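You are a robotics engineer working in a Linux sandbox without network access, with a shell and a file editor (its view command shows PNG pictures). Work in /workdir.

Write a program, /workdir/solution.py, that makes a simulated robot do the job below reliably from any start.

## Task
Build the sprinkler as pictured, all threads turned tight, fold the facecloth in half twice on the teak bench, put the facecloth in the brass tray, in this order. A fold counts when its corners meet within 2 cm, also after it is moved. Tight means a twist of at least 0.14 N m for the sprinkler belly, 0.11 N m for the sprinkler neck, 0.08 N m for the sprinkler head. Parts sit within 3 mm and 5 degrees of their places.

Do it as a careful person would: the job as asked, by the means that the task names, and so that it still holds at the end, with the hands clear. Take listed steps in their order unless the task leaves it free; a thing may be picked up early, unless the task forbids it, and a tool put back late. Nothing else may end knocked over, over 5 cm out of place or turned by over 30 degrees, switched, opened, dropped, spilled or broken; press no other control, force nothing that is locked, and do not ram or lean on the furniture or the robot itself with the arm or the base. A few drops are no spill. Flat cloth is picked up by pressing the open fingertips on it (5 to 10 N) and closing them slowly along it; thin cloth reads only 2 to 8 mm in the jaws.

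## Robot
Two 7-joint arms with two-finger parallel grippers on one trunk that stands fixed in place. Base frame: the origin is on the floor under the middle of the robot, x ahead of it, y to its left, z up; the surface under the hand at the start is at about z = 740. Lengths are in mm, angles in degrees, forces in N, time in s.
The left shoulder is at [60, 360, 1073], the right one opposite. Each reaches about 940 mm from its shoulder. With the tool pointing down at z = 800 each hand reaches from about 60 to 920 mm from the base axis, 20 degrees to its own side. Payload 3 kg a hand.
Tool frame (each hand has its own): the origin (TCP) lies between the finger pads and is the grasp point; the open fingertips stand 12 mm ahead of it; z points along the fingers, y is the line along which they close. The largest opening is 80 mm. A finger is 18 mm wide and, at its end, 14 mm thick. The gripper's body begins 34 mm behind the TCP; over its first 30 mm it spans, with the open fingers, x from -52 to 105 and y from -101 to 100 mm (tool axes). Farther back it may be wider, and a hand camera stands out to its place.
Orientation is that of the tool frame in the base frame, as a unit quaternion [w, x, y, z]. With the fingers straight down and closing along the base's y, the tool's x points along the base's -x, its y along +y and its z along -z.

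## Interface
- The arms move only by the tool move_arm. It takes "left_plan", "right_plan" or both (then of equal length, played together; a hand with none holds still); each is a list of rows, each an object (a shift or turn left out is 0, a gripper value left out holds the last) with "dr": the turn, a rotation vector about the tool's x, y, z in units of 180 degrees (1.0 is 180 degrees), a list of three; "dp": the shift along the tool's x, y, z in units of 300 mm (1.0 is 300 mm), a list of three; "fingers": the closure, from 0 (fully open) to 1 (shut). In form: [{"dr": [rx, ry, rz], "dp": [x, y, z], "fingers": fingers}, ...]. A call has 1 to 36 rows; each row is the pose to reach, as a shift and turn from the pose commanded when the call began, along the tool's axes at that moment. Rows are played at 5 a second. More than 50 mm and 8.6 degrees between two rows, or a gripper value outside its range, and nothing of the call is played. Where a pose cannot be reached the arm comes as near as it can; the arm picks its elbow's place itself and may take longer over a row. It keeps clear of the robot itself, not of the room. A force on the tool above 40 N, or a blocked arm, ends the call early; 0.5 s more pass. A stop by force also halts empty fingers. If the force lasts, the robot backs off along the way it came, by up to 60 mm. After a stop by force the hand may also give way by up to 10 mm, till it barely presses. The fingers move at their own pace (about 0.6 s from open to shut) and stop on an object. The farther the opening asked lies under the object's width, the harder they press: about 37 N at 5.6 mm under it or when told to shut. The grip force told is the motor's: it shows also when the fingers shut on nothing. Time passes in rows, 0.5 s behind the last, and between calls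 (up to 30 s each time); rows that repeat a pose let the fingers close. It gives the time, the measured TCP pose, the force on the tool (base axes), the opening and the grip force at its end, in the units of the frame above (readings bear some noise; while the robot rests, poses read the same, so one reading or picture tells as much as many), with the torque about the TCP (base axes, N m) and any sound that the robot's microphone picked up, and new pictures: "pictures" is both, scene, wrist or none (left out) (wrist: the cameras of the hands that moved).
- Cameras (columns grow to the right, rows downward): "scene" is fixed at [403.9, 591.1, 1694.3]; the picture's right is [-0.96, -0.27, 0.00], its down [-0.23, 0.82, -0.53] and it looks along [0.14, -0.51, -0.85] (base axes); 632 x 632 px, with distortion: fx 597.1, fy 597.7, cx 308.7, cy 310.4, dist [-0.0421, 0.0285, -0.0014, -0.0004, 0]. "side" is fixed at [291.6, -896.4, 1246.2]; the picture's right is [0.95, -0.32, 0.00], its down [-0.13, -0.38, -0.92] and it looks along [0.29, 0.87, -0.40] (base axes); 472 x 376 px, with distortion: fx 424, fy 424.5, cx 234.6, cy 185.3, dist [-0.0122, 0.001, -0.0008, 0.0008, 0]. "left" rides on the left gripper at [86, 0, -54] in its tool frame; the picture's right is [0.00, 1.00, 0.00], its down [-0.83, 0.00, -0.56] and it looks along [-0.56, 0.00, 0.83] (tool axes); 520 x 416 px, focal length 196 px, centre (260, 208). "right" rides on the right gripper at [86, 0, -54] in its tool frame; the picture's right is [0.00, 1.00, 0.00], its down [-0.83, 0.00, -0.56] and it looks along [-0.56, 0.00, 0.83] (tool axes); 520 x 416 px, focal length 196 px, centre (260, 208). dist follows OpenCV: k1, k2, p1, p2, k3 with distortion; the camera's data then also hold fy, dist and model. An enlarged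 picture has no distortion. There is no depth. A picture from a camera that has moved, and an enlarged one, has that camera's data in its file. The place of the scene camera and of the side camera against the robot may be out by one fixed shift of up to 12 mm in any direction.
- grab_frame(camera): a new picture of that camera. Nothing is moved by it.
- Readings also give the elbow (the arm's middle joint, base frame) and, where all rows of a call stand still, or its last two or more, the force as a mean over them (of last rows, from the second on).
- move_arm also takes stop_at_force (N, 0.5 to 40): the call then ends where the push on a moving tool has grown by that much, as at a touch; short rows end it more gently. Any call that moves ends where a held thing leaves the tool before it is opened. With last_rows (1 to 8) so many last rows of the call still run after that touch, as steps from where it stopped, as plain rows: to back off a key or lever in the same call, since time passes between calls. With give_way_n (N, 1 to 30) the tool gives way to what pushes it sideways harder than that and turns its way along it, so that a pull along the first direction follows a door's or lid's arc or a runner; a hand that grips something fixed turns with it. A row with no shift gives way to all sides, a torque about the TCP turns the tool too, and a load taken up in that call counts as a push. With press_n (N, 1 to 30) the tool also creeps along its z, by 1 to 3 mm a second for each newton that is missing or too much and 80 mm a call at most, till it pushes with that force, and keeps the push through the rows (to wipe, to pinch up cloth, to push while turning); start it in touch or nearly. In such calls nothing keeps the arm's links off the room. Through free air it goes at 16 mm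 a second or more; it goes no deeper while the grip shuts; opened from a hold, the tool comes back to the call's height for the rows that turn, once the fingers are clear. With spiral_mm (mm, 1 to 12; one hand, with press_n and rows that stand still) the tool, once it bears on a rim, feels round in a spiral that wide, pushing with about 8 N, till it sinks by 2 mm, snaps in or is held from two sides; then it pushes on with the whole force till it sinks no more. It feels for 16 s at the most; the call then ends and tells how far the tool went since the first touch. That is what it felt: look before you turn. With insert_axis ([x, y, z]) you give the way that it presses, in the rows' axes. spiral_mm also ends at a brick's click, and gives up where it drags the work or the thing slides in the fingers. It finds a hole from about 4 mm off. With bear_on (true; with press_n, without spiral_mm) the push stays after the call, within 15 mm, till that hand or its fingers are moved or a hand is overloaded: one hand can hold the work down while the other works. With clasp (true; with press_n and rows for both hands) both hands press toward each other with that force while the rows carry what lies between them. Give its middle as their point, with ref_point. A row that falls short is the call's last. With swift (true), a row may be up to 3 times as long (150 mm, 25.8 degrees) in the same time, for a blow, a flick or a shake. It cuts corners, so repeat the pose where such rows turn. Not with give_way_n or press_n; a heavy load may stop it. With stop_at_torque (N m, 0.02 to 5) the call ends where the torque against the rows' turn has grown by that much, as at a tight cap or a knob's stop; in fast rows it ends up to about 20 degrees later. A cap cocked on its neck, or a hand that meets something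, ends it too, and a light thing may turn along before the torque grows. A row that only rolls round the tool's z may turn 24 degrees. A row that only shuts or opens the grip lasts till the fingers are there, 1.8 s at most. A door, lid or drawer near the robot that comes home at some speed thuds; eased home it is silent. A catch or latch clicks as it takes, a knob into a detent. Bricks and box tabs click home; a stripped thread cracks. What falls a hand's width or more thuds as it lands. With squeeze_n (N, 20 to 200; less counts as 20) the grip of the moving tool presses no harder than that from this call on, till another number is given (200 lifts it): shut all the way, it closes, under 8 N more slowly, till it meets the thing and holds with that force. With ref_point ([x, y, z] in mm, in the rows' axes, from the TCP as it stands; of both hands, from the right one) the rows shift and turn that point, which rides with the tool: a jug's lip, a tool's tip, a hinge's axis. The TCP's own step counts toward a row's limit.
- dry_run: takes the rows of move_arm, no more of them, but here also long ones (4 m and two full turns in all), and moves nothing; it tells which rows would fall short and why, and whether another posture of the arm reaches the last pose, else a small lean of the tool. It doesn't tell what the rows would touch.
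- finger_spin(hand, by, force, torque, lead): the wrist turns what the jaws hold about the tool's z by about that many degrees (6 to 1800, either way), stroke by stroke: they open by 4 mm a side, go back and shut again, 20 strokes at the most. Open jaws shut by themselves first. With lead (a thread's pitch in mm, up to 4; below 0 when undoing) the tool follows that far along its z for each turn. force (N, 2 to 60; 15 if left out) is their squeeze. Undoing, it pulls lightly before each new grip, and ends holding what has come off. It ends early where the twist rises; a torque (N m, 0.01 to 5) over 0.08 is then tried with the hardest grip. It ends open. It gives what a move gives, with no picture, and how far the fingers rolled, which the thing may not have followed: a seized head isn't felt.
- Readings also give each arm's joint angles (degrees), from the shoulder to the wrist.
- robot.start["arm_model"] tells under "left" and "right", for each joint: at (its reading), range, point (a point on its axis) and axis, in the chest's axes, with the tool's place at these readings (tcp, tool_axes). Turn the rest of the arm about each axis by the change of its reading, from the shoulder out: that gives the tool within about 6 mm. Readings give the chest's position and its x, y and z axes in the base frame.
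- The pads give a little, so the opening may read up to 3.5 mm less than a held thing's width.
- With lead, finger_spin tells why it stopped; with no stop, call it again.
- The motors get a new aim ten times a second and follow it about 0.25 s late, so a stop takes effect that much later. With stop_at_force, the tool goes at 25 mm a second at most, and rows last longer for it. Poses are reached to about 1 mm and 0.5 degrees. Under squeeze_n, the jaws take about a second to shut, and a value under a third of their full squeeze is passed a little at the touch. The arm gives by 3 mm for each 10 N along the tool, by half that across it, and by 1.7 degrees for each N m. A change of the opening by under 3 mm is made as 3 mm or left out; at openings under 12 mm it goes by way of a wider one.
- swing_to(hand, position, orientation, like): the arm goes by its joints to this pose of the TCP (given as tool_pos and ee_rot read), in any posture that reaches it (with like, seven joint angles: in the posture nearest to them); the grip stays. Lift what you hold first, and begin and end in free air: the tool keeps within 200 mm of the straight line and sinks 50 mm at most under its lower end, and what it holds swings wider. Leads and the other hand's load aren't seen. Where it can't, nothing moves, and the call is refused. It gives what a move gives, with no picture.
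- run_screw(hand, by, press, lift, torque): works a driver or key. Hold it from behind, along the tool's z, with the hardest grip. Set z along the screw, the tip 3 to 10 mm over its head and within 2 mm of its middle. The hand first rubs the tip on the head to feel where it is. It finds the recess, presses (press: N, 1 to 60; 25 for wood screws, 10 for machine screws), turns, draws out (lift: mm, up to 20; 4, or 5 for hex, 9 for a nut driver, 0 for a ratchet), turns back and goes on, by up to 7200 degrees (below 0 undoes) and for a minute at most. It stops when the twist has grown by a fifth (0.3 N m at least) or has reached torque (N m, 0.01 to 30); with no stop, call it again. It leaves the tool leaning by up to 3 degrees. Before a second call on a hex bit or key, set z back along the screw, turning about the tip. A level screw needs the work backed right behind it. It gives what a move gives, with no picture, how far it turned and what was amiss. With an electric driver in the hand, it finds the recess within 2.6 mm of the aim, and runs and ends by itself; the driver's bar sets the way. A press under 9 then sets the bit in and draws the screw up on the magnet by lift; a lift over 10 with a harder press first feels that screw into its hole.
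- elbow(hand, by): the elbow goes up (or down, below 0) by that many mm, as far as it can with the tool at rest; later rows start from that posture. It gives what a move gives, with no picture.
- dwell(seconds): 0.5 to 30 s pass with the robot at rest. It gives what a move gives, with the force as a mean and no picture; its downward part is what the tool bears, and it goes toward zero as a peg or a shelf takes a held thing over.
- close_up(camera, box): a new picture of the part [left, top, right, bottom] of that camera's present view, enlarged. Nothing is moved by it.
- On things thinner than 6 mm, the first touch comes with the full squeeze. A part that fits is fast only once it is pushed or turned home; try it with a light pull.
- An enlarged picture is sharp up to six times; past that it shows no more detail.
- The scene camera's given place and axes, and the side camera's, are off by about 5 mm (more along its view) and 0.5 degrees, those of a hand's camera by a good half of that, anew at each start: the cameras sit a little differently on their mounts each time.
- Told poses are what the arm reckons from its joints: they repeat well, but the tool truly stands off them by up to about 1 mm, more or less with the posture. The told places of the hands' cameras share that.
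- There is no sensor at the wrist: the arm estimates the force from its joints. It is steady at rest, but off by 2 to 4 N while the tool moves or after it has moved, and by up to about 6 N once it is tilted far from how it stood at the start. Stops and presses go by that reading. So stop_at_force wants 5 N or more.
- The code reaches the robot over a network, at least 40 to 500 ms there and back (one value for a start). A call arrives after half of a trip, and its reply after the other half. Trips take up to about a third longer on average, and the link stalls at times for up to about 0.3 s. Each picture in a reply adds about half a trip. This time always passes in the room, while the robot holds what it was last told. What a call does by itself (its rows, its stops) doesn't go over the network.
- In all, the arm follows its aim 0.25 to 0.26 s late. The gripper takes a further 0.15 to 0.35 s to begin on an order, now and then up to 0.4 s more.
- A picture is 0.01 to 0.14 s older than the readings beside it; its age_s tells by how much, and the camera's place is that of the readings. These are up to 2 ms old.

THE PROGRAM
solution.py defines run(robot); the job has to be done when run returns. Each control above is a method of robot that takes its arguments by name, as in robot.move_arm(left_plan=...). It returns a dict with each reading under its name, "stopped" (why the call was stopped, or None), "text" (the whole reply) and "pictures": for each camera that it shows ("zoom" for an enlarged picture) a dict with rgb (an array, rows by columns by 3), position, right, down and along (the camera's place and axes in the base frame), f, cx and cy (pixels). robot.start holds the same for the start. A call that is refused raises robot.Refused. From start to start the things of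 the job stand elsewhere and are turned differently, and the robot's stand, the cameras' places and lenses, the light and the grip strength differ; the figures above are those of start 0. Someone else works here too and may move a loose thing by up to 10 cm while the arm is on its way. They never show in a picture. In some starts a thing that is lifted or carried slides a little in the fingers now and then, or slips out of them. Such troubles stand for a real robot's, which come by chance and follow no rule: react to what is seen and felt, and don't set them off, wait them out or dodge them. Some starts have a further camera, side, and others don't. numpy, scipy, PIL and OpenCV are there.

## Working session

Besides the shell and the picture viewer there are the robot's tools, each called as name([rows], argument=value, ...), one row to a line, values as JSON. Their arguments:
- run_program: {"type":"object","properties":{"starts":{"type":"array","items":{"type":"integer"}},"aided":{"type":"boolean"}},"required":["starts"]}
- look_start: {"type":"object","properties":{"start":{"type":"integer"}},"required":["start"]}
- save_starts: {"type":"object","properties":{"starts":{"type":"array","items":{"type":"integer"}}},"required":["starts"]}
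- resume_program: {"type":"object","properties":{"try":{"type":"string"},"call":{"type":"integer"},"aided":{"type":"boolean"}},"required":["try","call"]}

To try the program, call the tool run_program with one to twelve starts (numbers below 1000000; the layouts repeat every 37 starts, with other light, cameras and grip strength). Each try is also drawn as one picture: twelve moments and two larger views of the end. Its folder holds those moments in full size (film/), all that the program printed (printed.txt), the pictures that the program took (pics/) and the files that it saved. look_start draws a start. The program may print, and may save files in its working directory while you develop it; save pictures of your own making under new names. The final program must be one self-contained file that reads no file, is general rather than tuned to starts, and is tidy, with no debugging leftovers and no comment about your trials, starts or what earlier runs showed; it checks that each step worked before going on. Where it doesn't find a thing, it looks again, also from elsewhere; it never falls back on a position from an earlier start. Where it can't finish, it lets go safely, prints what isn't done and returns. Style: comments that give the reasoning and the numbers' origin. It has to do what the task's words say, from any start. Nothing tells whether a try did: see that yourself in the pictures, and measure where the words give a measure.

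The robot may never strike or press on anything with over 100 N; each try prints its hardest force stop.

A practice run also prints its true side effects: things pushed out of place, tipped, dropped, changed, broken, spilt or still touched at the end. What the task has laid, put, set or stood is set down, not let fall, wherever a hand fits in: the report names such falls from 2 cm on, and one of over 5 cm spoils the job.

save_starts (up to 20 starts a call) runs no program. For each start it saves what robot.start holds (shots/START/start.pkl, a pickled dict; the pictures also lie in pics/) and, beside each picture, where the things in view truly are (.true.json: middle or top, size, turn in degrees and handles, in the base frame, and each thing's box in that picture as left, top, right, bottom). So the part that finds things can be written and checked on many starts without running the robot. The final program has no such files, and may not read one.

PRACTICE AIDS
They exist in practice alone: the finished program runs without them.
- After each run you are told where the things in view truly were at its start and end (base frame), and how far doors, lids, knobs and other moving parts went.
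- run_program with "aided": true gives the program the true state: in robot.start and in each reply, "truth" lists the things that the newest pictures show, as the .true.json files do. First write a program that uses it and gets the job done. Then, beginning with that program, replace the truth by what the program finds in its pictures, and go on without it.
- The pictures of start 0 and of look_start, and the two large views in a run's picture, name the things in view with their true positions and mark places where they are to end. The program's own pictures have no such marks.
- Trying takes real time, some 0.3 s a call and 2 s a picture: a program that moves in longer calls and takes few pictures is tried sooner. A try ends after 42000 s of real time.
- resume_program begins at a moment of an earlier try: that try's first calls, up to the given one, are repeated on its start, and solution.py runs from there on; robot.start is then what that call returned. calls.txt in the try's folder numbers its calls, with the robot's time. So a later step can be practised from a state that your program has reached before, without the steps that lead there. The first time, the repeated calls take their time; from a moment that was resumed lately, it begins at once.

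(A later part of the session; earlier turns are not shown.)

```bash
cd /workdir && cat src/00_head.py src/08_chain.py src/10_arms.py
```

```text
"""Builds the sprinkler, folds the facecloth twice and lays it in the brass tray.

Lengths are in mm, angles in degrees, forces in N, all in the robot's base frame.
"""
import copy
import itertools
from collections import namedtuple

import cv2
import numpy as np
from scipy import ndimage, optimize, spatial
from scipy.spatial.transform import Rotation

BENCH = 740.0  # height of the bench top, as the task gives it
UP = np.array([0.0, 0.0, 1.0])


class Mishap(Exception):
    """A step did not turn out as planned; the caller looks again and has another go."""


# ---------------------------------------------------------------- geometry
# A pose is [x, y, z, yaw, pitch, roll]. With all angles 0 the fingers point down, close along
# the base's y, and the hand's camera is on the robot's side. Yaw is the hand's heading; it is
# never wrapped, so that it also tells how far the wrist is wound. A positive pitch leans the
# hand's body toward its heading and raises the camera.
FINGERS_DOWN = np.diag([-1.0, 1.0, -1.0])


def pose_at(point, yaw=0.0, pitch=0.0, roll=0.0):
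    return np.array([*point, yaw, pitch, roll], float)


def axes_of(pose):
    """The tool's x, y and z as columns; also for an array of poses."""
    return Rotation.from_euler('ZYX', pose[..., 3:], degrees=True).as_matrix() @ FINGERS_DOWN


def shifted(pose, shift):
    return pose + np.r_[shift, 0.0, 0.0, 0.0]


def backed(pose, distance):
    """The pose drawn back along its own fingers."""
    return shifted(pose, -distance * axes_of(pose)[:, 2])


def at_height(thing, z):
    """A point or a pose, brought to another height."""
    return np.r_[thing[:2], z, thing[3:]]


def norm(v):
    return np.linalg.norm(v, axis=-1)


def unit(v):
    return v / np.maximum(norm(v), 1e-9)[..., None]


def heading(degrees):
    return np.array([np.cos(np.radians(degrees)), np.sin(np.radians(degrees)), 0.0])


def bearing(v):
    return np.degrees(np.arctan2(v[1], v[0]))


def wrap(degrees):
    return (degrees + 180) % 360 - 180


def steps_through(ways, stride=40.0, turn=8.0):
    """Cuts the legs between waypoints into even steps. Each waypoint has one pose a hand."""
    steps = []
    for a, b in zip(ways, ways[1:]):
        d = np.atleast_2d(b - a)
        count = int(np.ceil(max(norm(d[:, :3]).max() / stride,
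                                (norm(d[:, 3:5]) + np.abs(d[:, 5])).max() / turn, 1)))
        steps += [a + (b - a) * k / count for k in range(1, count + 1)]
    return np.array(steps)


# ---------------------------------------------------------------- the arms' joints and links
# Balls that fill the links, measured from pictures: the joint that they count from (0 is the
# shoulder's), two (joint's axis, distance) steps from it, and the radius. The forearm bows out
# to one side of the wrist.
LINK_BALLS = [
    (2, (2, 50), (3, 0), 62), (3, (3, 55), (4, 0), 58), (3, (3, -55), (4, 0), 58),  # elbow
    (4, (4, 310), (5, 0), 60), (4, (4, 230), (5, 0), 60), (4, (4, 160), (5, -50), 50),  # forearm
    (4, (4, 85), (5, -85), 42), (4, (4, 0), (5, -82), 54), (4, (4, 0), (5, -30), 54),
    (4, (4, 0), (5, 8), 52), (6, (6, 140), (5, 0), 52), (6, (6, 90), (5, 0), 50),  # wrist
    (6, (6, 35), (5, 0), 52)]


class Chain:
    """One arm's kinematics, from the model that the robot tells. Angles are in degrees."""

    def __init__(self, start, hand):
        model = start['arm_model'][hand]
        chest, turn = np.array(start['chest position']), np.array(start['chest axes'])
        self.mirror = 1 if hand == 'left' else -1  # the right arm is the left one's mirror image
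        self.told = np.array(model['at'], float)
        self.low, self.high = np.array(model['range'], float).T
        self.points = chest + np.array([*model['point'], model['tcp']]) @ turn
        self.axes = unit(np.array(model['axis']) @ turn)
        self.tool = (np.array(model['tool_axes']) @ turn).T

    def forward(self, joints):
        """A point on each joint's axis and, last, the TCP; the joints' axes; the tool's axes."""
        turns = Rotation.from_rotvec(self.axes * (joints - self.told)[:, None], degrees=True).as_matrix()
        points, axes, turn = self.points.copy(), self.axes.copy(), np.eye(3)
        for k in range(7):
            axes[k] = turn @ self.axes[k]
            turn = turn @ turns[k]
            points[k + 1] = points[k] + turn @ (self.points[k + 1] - self.points[k])
        return points, axes, turn @ self.tool

    def track(self, joints, poses):
        """The joints at each of these near poses, or None if one is out of reach.

        The robot, too, turns its joints as little as it can, which sets where the elbow goes.
        """
        postures = []
        for pose, wanted in zip(poses, axes_of(poses)):
            for _ in range(6):
                points, axes, tool = self.forward(joints)
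                miss = np.r_[(pose[:3] - points[7]) / 300, np.cross(tool.T, wanted.T).sum(0) / 2]
                if norm(miss) < 0.005:
                    break
                slopes = np.c_[np.cross(axes, points[7] - points[:7]) / 300, axes]
                step = slopes @ np.linalg.solve(slopes.T @ slopes + 1e-4 * np.eye(6), miss)
                joints = joints + np.degrees(step)
            if norm(miss) > 0.005 or (joints < self.low + 3).any() or (joints > self.high - 3).any():
                return None
            postures.append(joints)
        return postures

    def balls(self, joints):
        """The links as balls: their centres and radii."""
        points, axes, tool = self.forward(joints)
        centres = [points[joint] + self.mirror * (axes[first] * far + axes[second] * aside)
                   for joint, (first, far), (second, aside), _ in LINK_BALLS]
        handle = points[7] + tool @ [-65, 0, -125]  # on the wrist, opposite the camera
        return np.array([*centres, handle]), np.array([ball[3] for ball in LINK_BALLS] + [38])


# ---------------------------------------------------------------- the arms
HANDS = ('left', 'right')
WIDE_OPEN = 80.0
GIVE = 0.3  # mm that the arm gives along the tool for each newton, as the task gives it


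def closure(opening):
    return float(np.clip(1 - opening / WIDE_OPEN, 0, 1))


class Arms:
    """Moves the hands by poses in the base frame and keeps the newest readings."""

    def __init__(self, robot):
        self.robot = robot
        self.reply = robot.start
        self.yaw_near = dict.fromkeys(HANDS, 0.0)
        self.chain = {hand: Chain(robot.start, hand) for hand in HANDS}

    def pose(self, hand):
        w, x, y, z = self.reply[hand + '_ee_rot']
        turn = Rotation.from_quat([x, y, z, w]) * Rotation.from_matrix(FINGERS_DOWN)
        yaw, pitch, roll = turn.as_euler('ZYX', degrees=True)
        yaw = self.yaw_near[hand] + wrap(yaw - self.yaw_near[hand])
        return pose_at(self.reply[hand + '_tool_pos'], yaw, pitch, roll)

    def joints(self, hand):
        return np.array(self.reply[hand + '_joint angles'], float)

    def width(self, hand):
        return self.reply[hand + '_grip_width']

    def push(self, hand):
        """How hard the tool presses along its fingers."""
        return -axes_of(self.pose(hand))[:, 2] @ self.reply[hand + '_contact_force']

    def rows(self, hand, poses, opening=None):
        """Poses as rows of move_arm, which count from the present pose along the tool's axes."""
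        now = self.pose(hand)
        axes = axes_of(now)
        shifts = (poses[:, :3] - now[:3]) @ axes / 300
        turns = Rotation.from_matrix(axes.T @ axes_of(poses)).as_rotvec() / np.pi
        for before, turn in zip(turns, turns[1:]):
            if norm(turn - before) > 1:  # past half a turn a rotation vector flips over
                turn -= 2 * unit(turn)
        grip = {} if opening is None else {'fingers': closure(opening)}
        return [{'dp': p.tolist(), 'dr': r.tolist(), **grip} for p, r in zip(shifts, turns)]

    def play(self, plans, **options):
        """One call of move_arm. Returns whether it ran to its end."""
        self.reply = self.robot.move_arm(**{hand + '_plan': rows for hand, rows in plans.items()},
                                         **options)
        return not self.reply['stopped']

    def glide(self, ways, opening=None, stride=40.0, turn=8.0, **options):
        """Takes one hand or both through their waypoints. Returns whether they got there."""
        hands = list(ways)
        points = np.array([[self.pose(hand), *ways[hand]] for hand in hands]).swapaxes(0, 1)
        steps = steps_through(points, stride, turn)
        for first in range(0, len(steps), 36):
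            part = steps[first:first + 36]
            plans = {hand: self.rows(hand, part[:, k], opening) for k, hand in enumerate(hands)}
            self.yaw_near.update({hand: part[len(part) // 2, k, 3] for k, hand in enumerate(hands)})
            if not self.play(plans, **options):
                return False
            # A row out of reach ends the call without a stop being told.
            miss = np.array([self.pose(hand) for hand in hands]) - part[-1]
            if norm(miss[:, :3]).max() > 12 or np.abs(miss[:, 4]).max() > 4:
                return False
        return True

    def move_all(self, ways, **options):
        if not self.glide(ways, **options):
            raise Mishap(self.reply['stopped'] or 'a pose was out of reach')

    def move(self, hand, *ways, **options):
        self.move_all({hand: ways}, **options)

    def settle(self, hand, pose):
        """Moves, then makes up for what the arm fell short by."""
        self.move(hand, pose)
        if norm((self.pose(hand) - pose)[:3]) > 0.3:
            self.move(hand, pose)

    def feel(self, hand, *ways, stride=5.0):
        """Moves slowly and stops at a touch. Returns whether something was touched."""
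        # The force reads up to 4 N off in motion, so 6 N is the lightest sure touch.
        return not self.glide({hand: ways}, stride=stride, stop_at_force=6)

    def grip(self, hands, opening, **options):
        self.play({hand: [{'fingers': closure(opening)}] * 3 for hand in hands}, **options)

    def advance(self, hand, distance):
        """Shifts the tool along its fingers, or back for a distance below 0."""
        count = int(abs(distance) // 30) + 1
        return self.play({hand: [{'dp': [0, 0, distance * k / count / 300]}
                                 for k in range(1, count + 1)]})

    def roll(self, hand, angle, pace=22.0, **options):
        """Turns a hand that points down about its fingers; above 0 is clockwise from above."""
        count = int(np.ceil(abs(angle) / pace))
        self.yaw_near[hand] = self.pose(hand)[3] - angle / 2
        return self.play({hand: [{'dr': [0, 0, angle * k / count / 180]}
                                 for k in range(1, count + 1)]}, **options)

    def ease(self, hand):
        """Takes back the push that a pressing call leaves on."""
        self.advance(hand, -GIVE * max(self.push(hand) - 1, 0))

    def raise_elbow(self, hand):
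        """Move by move the elbow drifts to one side; this brings it back over the arm."""
        points = self.chain[hand].forward(self.joints(hand))[0]
        if abs((points[3] - points[0]) @ unit(np.cross(points[4] - points[0], UP))) > 60:
            self.reply = self.robot.elbow(hand=hand, by=100)

    def reaches(self, hand, *ways):
        """Whether the arm could follow these waypoints from its present posture."""
        steps = steps_through([self.pose(hand), *ways], stride=400, turn=45)
        reply = self.robot.dry_run(**{hand + '_plan': self.rows(hand, steps[:36])})
        return 'short' not in reply['text']
```

```bash
cd /workdir && cat src/20_view.py src/30_shapes.py src/35_fit.py src/40_bench.py
```

```text
# ---------------------------------------------------------------- pictures
# The hands' cameras as the task gives them: place and axes in the tool frame, size and lens.
CAMERA_PLACE = np.array([86.0, 0.0, -54.0])
CAMERA_AXES = np.array([[0, 1, 0], [-0.8267, 0, -0.5626], [-0.5626, 0, 0.8267]]).T
CAMERA_SIZE = np.array([520.0, 416.0])
CAMERA_F = 196.0


def hand_blocks(opening):
    """The hand as boxes in the tool frame, each by its lowest and its highest corner.

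    Finger tips and body are the task's figures; the rest was measured from pictures.
    """
    blocks = [((-33, -101, -100), (33, 101, -34)),  # body
              ((-52, -45, -100), (98, 45, -45)), ((0, -45, -100), (105, 45, -57))]  # the camera
    for side in (-1, 1):
        for wide, thick, back, front in ((9, 14, -12, 12), (11, 27, -34, -10)):
            y = sorted((side * opening / 2, side * (opening / 2 + thick)))
            blocks.append(((-wide, y[0], back), (wide, y[1], front)))
    return np.array(blocks, float)


def sample(image, pixels):
    """The image at fractional pixels, given in an array of any shape."""
    flat = pixels.reshape(-1, 2).astype(np.float32)
    rows = -(-len(flat) // 4096)  # cv2.remap takes no side over 32767
    grid = np.resize(flat, (rows, min(len(flat), 4096), 2))
    values = cv2.remap(image, grid, None, cv2.INTER_LINEAR, borderMode=cv2.BORDER_REPLICATE)
    depth = image.shape[2:]
    return values.reshape(-1, *depth)[:len(flat)].reshape(pixels.shape[:-1] + depth)


class View:
    """A picture of a hand's camera with its geometry. Pixel centres lie on whole numbers."""

    def __init__(self, picture, mount, opening):
        self.rgb = picture['rgb']
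        self.told_place = np.array(picture['position'], float)
        self.told_axes = np.array([picture['right'], picture['down'], picture['along']], float).T
        self.f = picture['f']
        self.centre = np.array([picture['cx'], picture['cy']]) - 0.5
        self.remount(mount)
        smooth = cv2.GaussianBlur(self.rgb.astype(np.float32), (0, 0), 0.9)
        # Brightness counts less than hue for edges: polished metal is full of highlights.
        self.lab = cv2.cvtColor(smooth / 255, cv2.COLOR_RGB2Lab) * np.float32([0.7, 1, 1])
        # Ratios of the channels do not change with the light's strength; 8 tames dark grain.
        red, green, blue = np.log(smooth + 8).transpose(2, 0, 1)
        self.hue = np.dstack([red - green, blue - green])
        self.light = green
        self.free = self.past_the_hand(opening)

    def past_the_hand(self, opening):
        """1 where the picture shows the room and 0 where the hand's own fingers or body are."""
        free = np.ones(self.rgb.shape[:2], np.uint8)
        blocks = hand_blocks(opening) + np.array([-2.5, 2.5])[:, None]
        for block in np.delete(blocks, [1, 2], axis=0):
            local = (np.array(list(itertools.product(*block.T))) - CAMERA_PLACE) @ CAMERA_AXES
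            pixels = self.centre + self.f * local[:, :2] / np.maximum(local[:, 2:], 5.0)
            cv2.fillConvexPoly(free, cv2.convexHull(pixels.astype(np.int32)), 0)
        free[[0, -1]] = free[:, [0, -1]] = 0
        return free

    def remount(self, mount):
        """Corrects the told pose by a shift (mm) and a turn (radians) in the camera's axes."""
        self.place = self.told_place + self.told_axes @ mount[:3]
        self.axes = self.told_axes @ Rotation.from_rotvec(mount[3:]).as_matrix()

    def project(self, points):
        local = (points - self.place) @ self.axes
        return self.centre + self.f * local[..., :2] / np.maximum(local[..., 2:], 1.0)

    def rays(self, pixels):
        flat = (pixels - self.centre) / self.f
        return unit(flat @ self.axes[:, :2].T + self.axes[:, 2])

    def on_level(self, pixels, z):
        rays = self.rays(pixels)
        return self.place + rays * (z - self.place[2]) / np.minimum(rays[..., 2:], -1e-3)

    def shows(self, pixels):
        return sample(self.free, pixels) > 0

    def scale(self, point):
        """Pixels to the mm at that point."""
        return self.f / ((point - self.place) @ self.axes[:, 2])


class Eyes:
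    """Takes pictures with the hands' cameras."""

    def __init__(self, arms):
        self.arms = arms
        self.mount = {hand: np.zeros(6) for hand in HANDS}

    def whole(self, hand):
        picture = self.arms.robot.grab_frame(camera=hand)['pictures'][hand]
        return View(picture, self.mount[hand], self.arms.width(hand))

    def closer(self, hand, points, tiles=1):
        """An enlarged picture that holds these points, put together from tiles by tiles."""
        pose = self.arms.pose(hand)
        local = ((points - pose[:3]) @ axes_of(pose) - CAMERA_PLACE) @ CAMERA_AXES
        pixels = CAMERA_SIZE / 2 + CAMERA_F * local[:, :2] / np.maximum(local[:, 2:], 1.0)
        # Past six times a picture shows no more. Sizes of 10 by 8 keep the tiles on whole pixels.
        share = np.clip((np.ptp(pixels, axis=0) / CAMERA_SIZE).max(), 1 / 6, 1)
        tile = np.array([10, 8]) * min(np.ceil(share * 52 / tiles), 52 // tiles)
        corner = (pixels.min(0) + pixels.max(0) - tile * tiles) / 2
        corner = np.clip(corner, 0, CAMERA_SIZE - tile * tiles).round()
        pictures = [[self.arms.robot.close_up(
            camera=hand, box=[*map(float, corner + tile * (i, j)), *map(float, corner + tile * (i + 1, j + 1))]
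        )['pictures']['zoom'] for i in range(tiles)] for j in range(tiles)]
        rgb = np.vstack([np.hstack([picture['rgb'] for picture in row]) for row in pictures])
        return View({**pictures[0][0], 'rgb': rgb}, self.mount[hand], self.arms.width(hand))


# ---------------------------------------------------------------- the sprinkler's parts
class Shape:
    """A turned part, by its half section: (height, radius) from the bottom round to the top."""

    def __init__(self, name, section, rests):
        self.name, self.rests = name, rests
        self.section = np.array(section, float)
        self.height, self.radius = self.section.max(0)
        self.section[:, 0] -= self.height / 2
        self.reach = norm(self.section).max()
        self.solid = np.zeros((int(self.radius * 4) + 3, int(self.height * 4) + 5), np.uint8)
        cv2.fillPoly(self.solid, [self.cells(self.section).round().astype(np.int32)], 1)
        self.solid = cv2.erode(self.solid, np.ones((3, 3), np.uint8))
        self.prepare_edges(spacing=self.reach / 20)
        levels = np.linspace(1.5, self.height - 1.5, int(self.height / self.reach * 4) + 1)
        widths = [np.flatnonzero(self.solid[:, int(4 * z + 2)]).max() / 4 for z in levels]
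        self.lining = np.c_[levels - self.height / 2, np.array(widths) - 1]

    def cells(self, section):
        return (section + [self.height / 2 + 0.5, 0]) * 4

    def prepare_edges(self, spacing):
        """Points on the flanks, which show as the outline, and on the rims between them."""
        sides = np.diff(self.section, axis=0)
        normals = unit(sides[:, ::-1] * [-1, 1])
        flanks, rims = [], []
        for start, side, normal in zip(self.section, sides, normals):
            if normal[1] > 0.1:
                count = int(norm(side) / spacing) + 1
                flanks += [[*(start + side * (k + 0.5) / count), *normal] for k in range(count)]
        for corner, before, after in zip(self.section[1:], normals, normals[1:]):
            if before[0] * after[1] < before[1] * after[0]:  # an outer corner
                angles = np.linspace(0, 2 * np.pi, int(2 * np.pi * corner[1] / spacing), False)
                rims += [[*corner, angle, *before, *after] for angle in angles]
        self.flanks, self.rims = np.array(flanks), np.array(rims)

    def edges(self, across, up):
        """Points and directions of the edges that an eye at (across, 0, up) of the part sees."""
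        z, r, normal_z, normal_r = self.flanks.T
        cosine = (r - normal_z * (up - z) / normal_r) / max(across, 1e-6)
        z, r, normal_z, normal_r = np.tile(self.flanks[np.abs(cosine) < 1], (2, 1)).T
        angle = np.outer([-1, 1], np.arccos(cosine[np.abs(cosine) < 1])).ravel()
        points = [np.c_[r * np.cos(angle), r * np.sin(angle), z]]
        ways = [np.c_[-normal_z * np.cos(angle), -normal_z * np.sin(angle), normal_r]]

        z, r, angle = self.rims[:, :3].T
        sight = np.c_[up - z, across * np.cos(angle) - r]
        before, after = self.rims[:, 3:5], self.rims[:, 5:]
        seen = ((sight * before).sum(1) > 0).astype(int) + ((sight * after).sum(1) > 0)
        # Between two faces in view, only a corner sharper than 45 degrees shows as an edge.
        edge = (seen == 1) | ((seen == 2) & ((before * after).sum(1) < 0.7))
        points.append(np.c_[r * np.cos(angle), r * np.sin(angle), z][edge])
        ways.append(np.c_[-np.sin(angle), np.cos(angle), 0 * z][edge])

        points, ways = np.vstack(points), np.vstack(ways)
        toward = unit([across, 0, up] - points)[:, None]
        probes = points[:, None] + toward * np.geomspace(0.8, 2 * self.reach, 24)[:, None]
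        section = np.stack([probes[..., 2], np.hypot(probes[..., 0], probes[..., 1])], -1)
        clear = ~sample(self.solid, self.cells(section)).any(1)
        return points[clear], ways[clear]

    def centre_height(self, axis):
        """How far the middle is above a level surface that the part rests on."""
        return (self.section @ [-axis[2], np.hypot(axis[0], axis[1])]).max()


class Part:
    """A shape at its middle, with the unit vector from its bottom to its top."""

    def __init__(self, shape, centre, axis=UP):
        self.shape, self.centre, self.axis = shape, np.array(centre, float), unit(np.array(axis))

    @property
    def tilt(self):
        return np.degrees(np.arccos(np.clip(self.axis[2], -1, 1)))

    def at(self, height):
        """The point on the axis at this height over the part's own bottom."""
        return self.centre + self.axis * (height - self.shape.height / 2)

    def frame(self, toward):
        across = unit(np.cross(self.axis, toward + [1e-4, 2e-4, 3e-4]))
        return np.array([np.cross(across, self.axis), across, self.axis])

    def rings(self, section=None, count=24):
        z, r = (self.shape.section if section is None else section).T[..., None]
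        angle = np.linspace(0, 2 * np.pi, count, False)
        local = np.stack(np.broadcast_arrays(r * np.cos(angle), r * np.sin(angle), z), -1)
        return self.centre + local @ self.frame(UP)

    def surface(self):
        section = self.shape.section
        return self.rings(np.vstack([np.linspace(a, b, int(norm(b - a) / 5) + 1, False)
                                     for a, b in zip(section, section[1:])])).reshape(-1, 3)

    def envelope(self, margin):
        """Points all round the part, a margin away from it."""
        rings = self.rings(count=8).reshape(-1, 1, 3)
        return (rings + margin * np.vstack([np.eye(3), -np.eye(3)])).reshape(-1, 3)

    def carried(self, start, end):
        """The part after the hand that holds it has gone from one pose to another."""
        turn = axes_of(end) @ axes_of(start).T
        return Part(self.shape, end[:3] + turn @ (self.centre - start[:3]), turn @ self.axis)

    def skin(self):
        """Points spread just under the outer surface."""
        return self.rings(self.shape.lining, 8).reshape(-1, 3)

    def edges(self, eye):
        frame = self.frame(eye - self.centre)
        across, _, up = frame @ (eye - self.centre)
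        points, ways = self.shape.edges(across, up)
        return self.centre + points @ frame, ways @ frame

    def paint(self, canvas, project):
        rings = project(self.rings())
        for pair in zip(rings, rings[1:]):
            hull = cv2.convexHull((np.vstack(pair) * 16).astype(np.int32))
            cv2.fillConvexPoly(canvas, hull, 1, shift=4)
        return canvas


# Sections measured from pictures. "rests" are the tilts at which a part can come to lie,
# on the flat or against the board's edge.
FOOT = Shape('foot', [
    (0, 0), (0, 35), (3.8, 35.7), (9.2, 22.1), (16.8, 10.8), (22.1, 10.4), (27.5, 14.2), (30.2, 15),
    (30.2, 3.9), (37, 3.9), (38, 2.9), (38, 0)], rests=[0])
BELLY = Shape('belly', [
    (9, 0), (9, 4.3), (0, 5.4), (0, 17), (3.7, 16.5), (14.5, 25.2), (23.5, 29), (37.3, 28.3),
    (47.6, 22), (56.3, 10.5), (62, 10), (72, 9.5), (72, 7.2), (55, 7.2), (55, 0)],
    rests=[0, 70, 99, 125])
THIMBLE = Shape('thimble', [
    (0, 0), (0, 5.4), (0.8, 6.5), (14, 6.5), (14, 9.9), (16, 9.9), (16, 7), (24, 6.6), (24, 0)],
    rests=[0, 76, 110, 180])
NECK = Shape('neck', [
    (22, 0), (22, 10.3), (0, 11.5), (0, 15.8), (12, 15.7), (22.2, 11.4), (58.1, 5.8), (60.4, 10.3),
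    (63, 10.3), (63, 6), (100, 6), (100, 4.2), (108, 4.1), (108, 0)], rests=[0, 94])
COLLAR = Shape('collar', [
    (3, 7), (0, 7), (0, 14.6), (10, 14.3), (10, 12.5), (3, 11), (3, 7)],
    rests=[0, 33, 90, 147, 180])
HEAD = Shape('head', [
    (9, 0), (9, 4.3), (0, 4.7), (0, 9.5), (6.9, 9.3), (13, 13.3), (21.3, 12.4), (26, 8), (26, 0)],
    rests=[0, 75, 94, 134, 180])

# The leaflet's steps. A seat is the height of the part's bottom over the foot's. The top grip is
# the TCP's height over the part's bottom, with the part upright in the pads' grooves, and the
# width there; side grips are the heights at which the pads may touch. A thread's twist is the
# task's figure plus 0.03 N m for the error of the reading. The head's passes through all three
# threads, so it is raised to the belly's figure plus twice that error.
Thread = namedtuple('Thread', 'pitch turns twist')
Step = namedtuple('Step', 'shape seat top_grip side_grips thread')
STEPS = [
    Step(BELLY, 30, (70, 19), [31], Thread(1.5, 2.8, 0.17)),
    Step(THIMBLE, 88, (29, 13), [15], None),
    Step(NECK, 92, (78, 12), [80, 36], Thread(2.0, 3.0, 0.14)),
    Step(COLLAR, 155, (14, 29), [5, 7.5], None),
    Step(HEAD, 192, (16, 26), [13, 18], Thread(1.0, 2.4, 0.20)),
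]


def stacked(steps):
    """The shape of the foot with these steps built on it."""
    canvas = np.zeros((400, 2300), np.uint8)  # ten cells to the mm
    for shape, seat in [(FOOT, 0)] + [(step.shape, step.seat) for step in steps]:
        cells = (shape.section + [seat + shape.height / 2, 0]) * 10
        cv2.fillPoly(canvas, [cells.round().astype(np.int32)], 1)
    canvas = ndimage.binary_closing(np.pad(canvas, 20), iterations=12)[20:, 20:]  # the threads' play
    contours, _ = cv2.findContours(np.uint8(canvas), cv2.RETR_EXTERNAL, cv2.CHAIN_APPROX_NONE)
    outline = max(contours, key=len)[:, 0]  # from the corner at (0, 0), outward first
    top = np.flatnonzero(outline[:, 1] == 0)[1]
    return Shape('foot', cv2.approxPolyDP(outline[:top + 1], 2, False)[:, 0] / 10, rests=[0])


STACKS = [stacked(STEPS[:count]) for count in range(len(STEPS) + 1)]


def stack_at(point, count):
    """The foot with so many parts on it, standing on the board."""
    return Part(STACKS[count], at_height(point, BOARD_TOP + STACKS[count].height / 2))


def match_edges(view, part, window):
    """Looks for the picture's edge up to `window` mm either side of each edge of the part.

    Returns the model's points, their normals in the picture, the pixels where the edges were
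    found, and how clear each was, from 0 to 1.
    """
    points, ways = part.edges(view.place)
    pixels = view.project(points)
    along = unit(view.project(points + 0.1 * ways) - pixels)
    normals = along[:, ::-1] * [1, -1]
    span = max(window * view.scale(part.centre), 1.5)
    offsets = np.linspace(-span, span, 13)
    spots = pixels[:, None] + offsets[:, None] * normals[:, None]
    pitch = max(span / 6, 1.0)

    def change(way):
        step = pitch * way[:, None]
        return norm(sample(view.lab, spots + step) - sample(view.lab, spots - step))

    # An edge that runs the wrong way is another thing's edge.
    strength = np.maximum(change(normals) - change(along), 0)
    strength = strength / (strength + 5) * view.shows(spots)
    best = (strength * np.exp(-0.5 * (offsets / span) ** 2))[:, 1:-1].argmax(1) + 1
    before, peak, after = np.take_along_axis(strength, best[:, None] + [-1, 0, 1], 1).T
    nudge = np.clip(0.5 * (after - before) / np.maximum(2 * peak - before - after, 1e-3), -0.5, 0.5)
    found = pixels + (offsets[best] + nudge * span / 6)[:, None] * normals
    shown = view.shows(pixels)
    return points[shown], normals[shown], found[shown], peak[shown]


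def edge_support(views, part):
    """How well the pictures show the part's edges just where they should be, from 0 to 1."""
    peaks = np.concatenate([match_edges(view, part, 0.4)[3] for view in views])
    return peaks.sum() / (len(peaks) + 20)


def align(views, part, free, windows=(4, 3, 2, 1.5, 1, 0.7), mount=None):
    """Moves a part till its edges lie on those in the pictures, by Gauss-Newton steps.

    `free` says how far x, y, z (mm) and the axis (degrees) may be out. With `mount`, the
    camera's mount is corrected too, in place.
    """
    start = part
    # The task puts the hand cameras' errors at about 3 mm and 0.3 degrees.
    spread = np.r_[free[:3], np.radians([free[3]] * 2), [3, 3, 4, 0.005, 0.005, 0.005]] + 1e-6
    count = 5 if mount is None else 11
    for window in windows:
        sideways = part.frame(UP)[:2]
        strayed = np.r_[part.centre - start.centre, sideways @ np.cross(start.axis, part.axis),
                        np.zeros(6) if mount is None else mount]
        # A fit is trusted to about the window's width, since errors along an edge go together.
        matrix = np.diag(window ** 2 / spread ** 2)
        vector = -matrix @ strayed
        for view in views:
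            points, normals, found, clear = match_edges(view, part, window)
            if len(points) < 10:
                continue
            scale = view.scale(part.centre)
            miss = ((found - view.project(points)) * normals).sum(1) / scale
            # The plane through the eye and an edge: moving a point across it moves the edge.
            across = np.c_[normals, -((found - view.centre) * normals).sum(1) / view.f]
            local = (points - view.place) @ view.axes
            across *= (view.f / scale / local[:, 2])[:, None]
            pull = across @ view.axes.T
            slopes = np.c_[pull, np.cross(points - part.centre, pull) @ sideways.T,
                           -across, -np.cross(local, across)]
            weight = clear ** 2 / (1 + (miss / (0.5 * window)) ** 2)
            matrix += slopes.T @ (slopes * weight[:, None])
            vector += slopes.T @ (miss * weight)
        step = np.linalg.solve(matrix[:count, :count], vector[:count])
        turn = Rotation.from_rotvec(step[3:5] @ sideways)
        part = Part(part.shape, part.centre + step[:3], turn.apply(part.axis))
        if mount is not None:
            mount += step[5:]
            for view in views:
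                view.remount(mount)
    return part


# ---------------------------------------------------------------- the bench and what stands on it
# Hues as log(red / green) and log(blue / green). The teak's own is measured in each picture,
# and the others count from it, which takes out the colour of the light.
TEAK_HUE = np.array([0.29, -0.44])
BOARD_HUE = np.array([-0.40, 0.45])
PAPER_HUE = np.array([-0.26, 0.35])
BOARD_TOP, TRAY_FLOOR, TRAY_RIM = BENCH + 10, BENCH + 4, BENCH + 18
BOARD_SIZE, TRAY_SIZE = (300, 220), (280, 210)
BENCH_LENGTH = 1295.0
LEAFLET_WIDTH = 420.0
LEAFLET_SECTION = np.array([(0, 0), (134, 265), (193, 0)], float)  # depth and height of the easel


def likeness(hue, wanted, spread=0.11):
    return np.exp(-0.5 * (norm(hue - wanted) / spread) ** 2)


def commonest(hues, guess):
    """The peak of these hues that lies nearest to a guess."""
    for reach in (0.2, 0.12, 0.08):
        near = hues[norm(hues - guess) < reach]
        guess = np.median(near, axis=0) if len(near) > 50 else guess
    return guess


def tint(view):
    """The picture's hues, counted from the teak's."""
    return view.hue - commonest(view.hue[::4, ::4].reshape(-1, 2), TEAK_HUE)


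class Oblong:
    """A level rectangle."""

    def __init__(self, centre, yaw, size):
        self.centre, self.yaw, self.half = np.array(centre, float), yaw, np.array(size) / 2
        self.axes = np.array([heading(yaw), heading(yaw + 90)])

    def local(self, points):
        return (points - self.centre) @ self.axes.T

    def outside(self, points):
        """How far points lie outside, seen from above; below 0 they are inside."""
        return (np.abs(self.local(points)) - self.half).max(-1)

    def corners(self, margin=0.0):
        signs = np.array([(-1, -1), (1, -1), (1, 1), (-1, 1)])
        return self.centre + signs * (self.half + margin) @ self.axes

    def rim(self, z):
        corners = self.corners()
        points = np.linspace(corners, np.roll(corners, 1, axis=0), 50).reshape(-1, 3)
        return points * [1, 1, 0] + z * UP


class Chart:
    """A level grid; rows run along x and columns along y."""

    def __init__(self, low, high, step):
        self.step = step
        self.x, self.y = (np.arange(low[k], high[k], step) for k in (0, 1))

    def points(self, z):
        return np.stack(np.broadcast_arrays(self.x[:, None], self.y, z), -1)

    def draw(self, views, measure, z):
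        """A measure of the pictures, as the mean over those that show each cell; else 0."""
        total, count = 0.0, 0.0
        for view in views:
            pixels = view.project(self.points(z))
            shown = view.shows(pixels)
            total = total + shown * sample(np.float32(measure(view)), pixels)
            count = count + shown
        return np.float32(total / np.maximum(count, 1))

    def find_oblong(self, views, measure, size, z, yaws):
        """Where the measure is high inside such a rectangle and low round it; and how clearly."""
        drawn = self.draw(views, measure, z)
        reach = self.step * int(np.hypot(*size) / 2 / self.step + 8)
        around = Chart([-reach] * 2, [reach + 1] * 2, self.step).points(0.0)
        best = (None, -1.0)
        for yaw in yaws:
            outside = Oblong((0, 0, 0), yaw, size).outside(around)
            kernel = np.float32(-outside * np.exp(-0.5 * (outside / 6) ** 2))
            score = cv2.filter2D(drawn, -1, kernel / np.abs(kernel).sum(),
                                 borderType=cv2.BORDER_CONSTANT)
            i, j = np.unravel_index(score.argmax(), score.shape)
            if score[i, j] > best[1]:
                best = (Oblong((self.x[i], self.y[j], z), yaw, size), score[i, j])
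        return best


def find_outline(name, views, measure, size, z, beyond=150.0, least=0.3):
    """Finds a rectangular thing anywhere before the robot: first roughly, then to 1.5 mm."""
    rough, _ = Chart((beyond, -500), (1000, 700), 5.0).find_oblong(
        views, measure, size, z, np.arange(-36, 37, 3))
    reach = max(size) / 2 + 70
    fine, clear = Chart(rough.centre - reach, rough.centre + reach, 1.5).find_oblong(
        views, measure, size, z, rough.yaw + np.arange(-3, 3.1, 0.75))
    if clear < least:
        raise Mishap(f'the {name} was not seen')
    return fine


def teak_measure(view):
    return likeness(tint(view), 0)


def find_tray(views):
    def measure(view):
        # The brass shows yellow or, where it mirrors a lamp, white; but never bluish and dim.
        hue = tint(view)
        return 1 - 2 * np.maximum(likeness(hue, 0), likeness(hue, BOARD_HUE))
    return find_outline('tray', views, measure, TRAY_SIZE, TRAY_RIM - 4)


class Layout:
    """Where the bench ends, and where the board, the tray and the leaflet are."""

    def __init__(self, views):
        def showing(hue):
            return lambda view: likeness(tint(view), hue) - teak_measure(view)

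        self.board = find_outline('board', views, showing(BOARD_HUE),
                                  np.array(BOARD_SIZE) - 6, BOARD_TOP)  # less its bare edge
        self.board.half += 3
        self.tray = find_tray(views)
        # The leaflet leans back, so only the strip along its foot lies where the chart puts it.
        self.leaflet = find_outline('leaflet', views, showing(PAPER_HUE), (30, LEAFLET_WIDTH),
                                    BENCH + 5, beyond=self.board.centre[0] + 160, least=0.15)
        # The bench stands square to the robot, with a wall at its left end.
        chart = Chart((150, self.board.centre[1] - 400), (800, self.board.centre[1] + 700), 2.0)
        teak = chart.draw(views, lambda view: 2 * teak_measure(view) - 1, BENCH)
        rise = ndimage.gaussian_filter1d(teak.mean(1), 2, order=1)
        self.front = chart.x[(rise * (chart.x < self.board.centre[0] - 120)).argmax()]
        fall = ndimage.gaussian_filter1d(teak[chart.x > self.front].mean(0), 3, order=1)
        self.wall = chart.y[(fall * (chart.y > self.board.centre[1] + 200)).argmin()]

    def floor(self, points):
        """The height of the surface under these points."""
        return np.select([self.tray.outside(points) < 0, self.board.outside(points) < 0],
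                         [TRAY_RIM, BOARD_TOP], BENCH)

    def solids(self):
        """Points along the edges of the board and the tray, and all over the leaflet."""
        depth, height = np.vstack([np.linspace(a, b, 16) for a, b in
                                   zip(LEAFLET_SECTION, LEAFLET_SECTION[1:])]).T[..., None]
        front = at_height(self.leaflet.centre, BENCH) - self.leaflet.half[0] * self.leaflet.axes[0]
        section = front + depth * self.leaflet.axes[0] + height * UP
        along = np.linspace(-1, 1, 24)[:, None, None] * (LEAFLET_WIDTH / 2 + 8) * self.leaflet.axes[1]
        return np.vstack([self.board.rim(BOARD_TOP), self.tray.rim(TRAY_RIM),
                          (section + along).reshape(-1, 3)])
```

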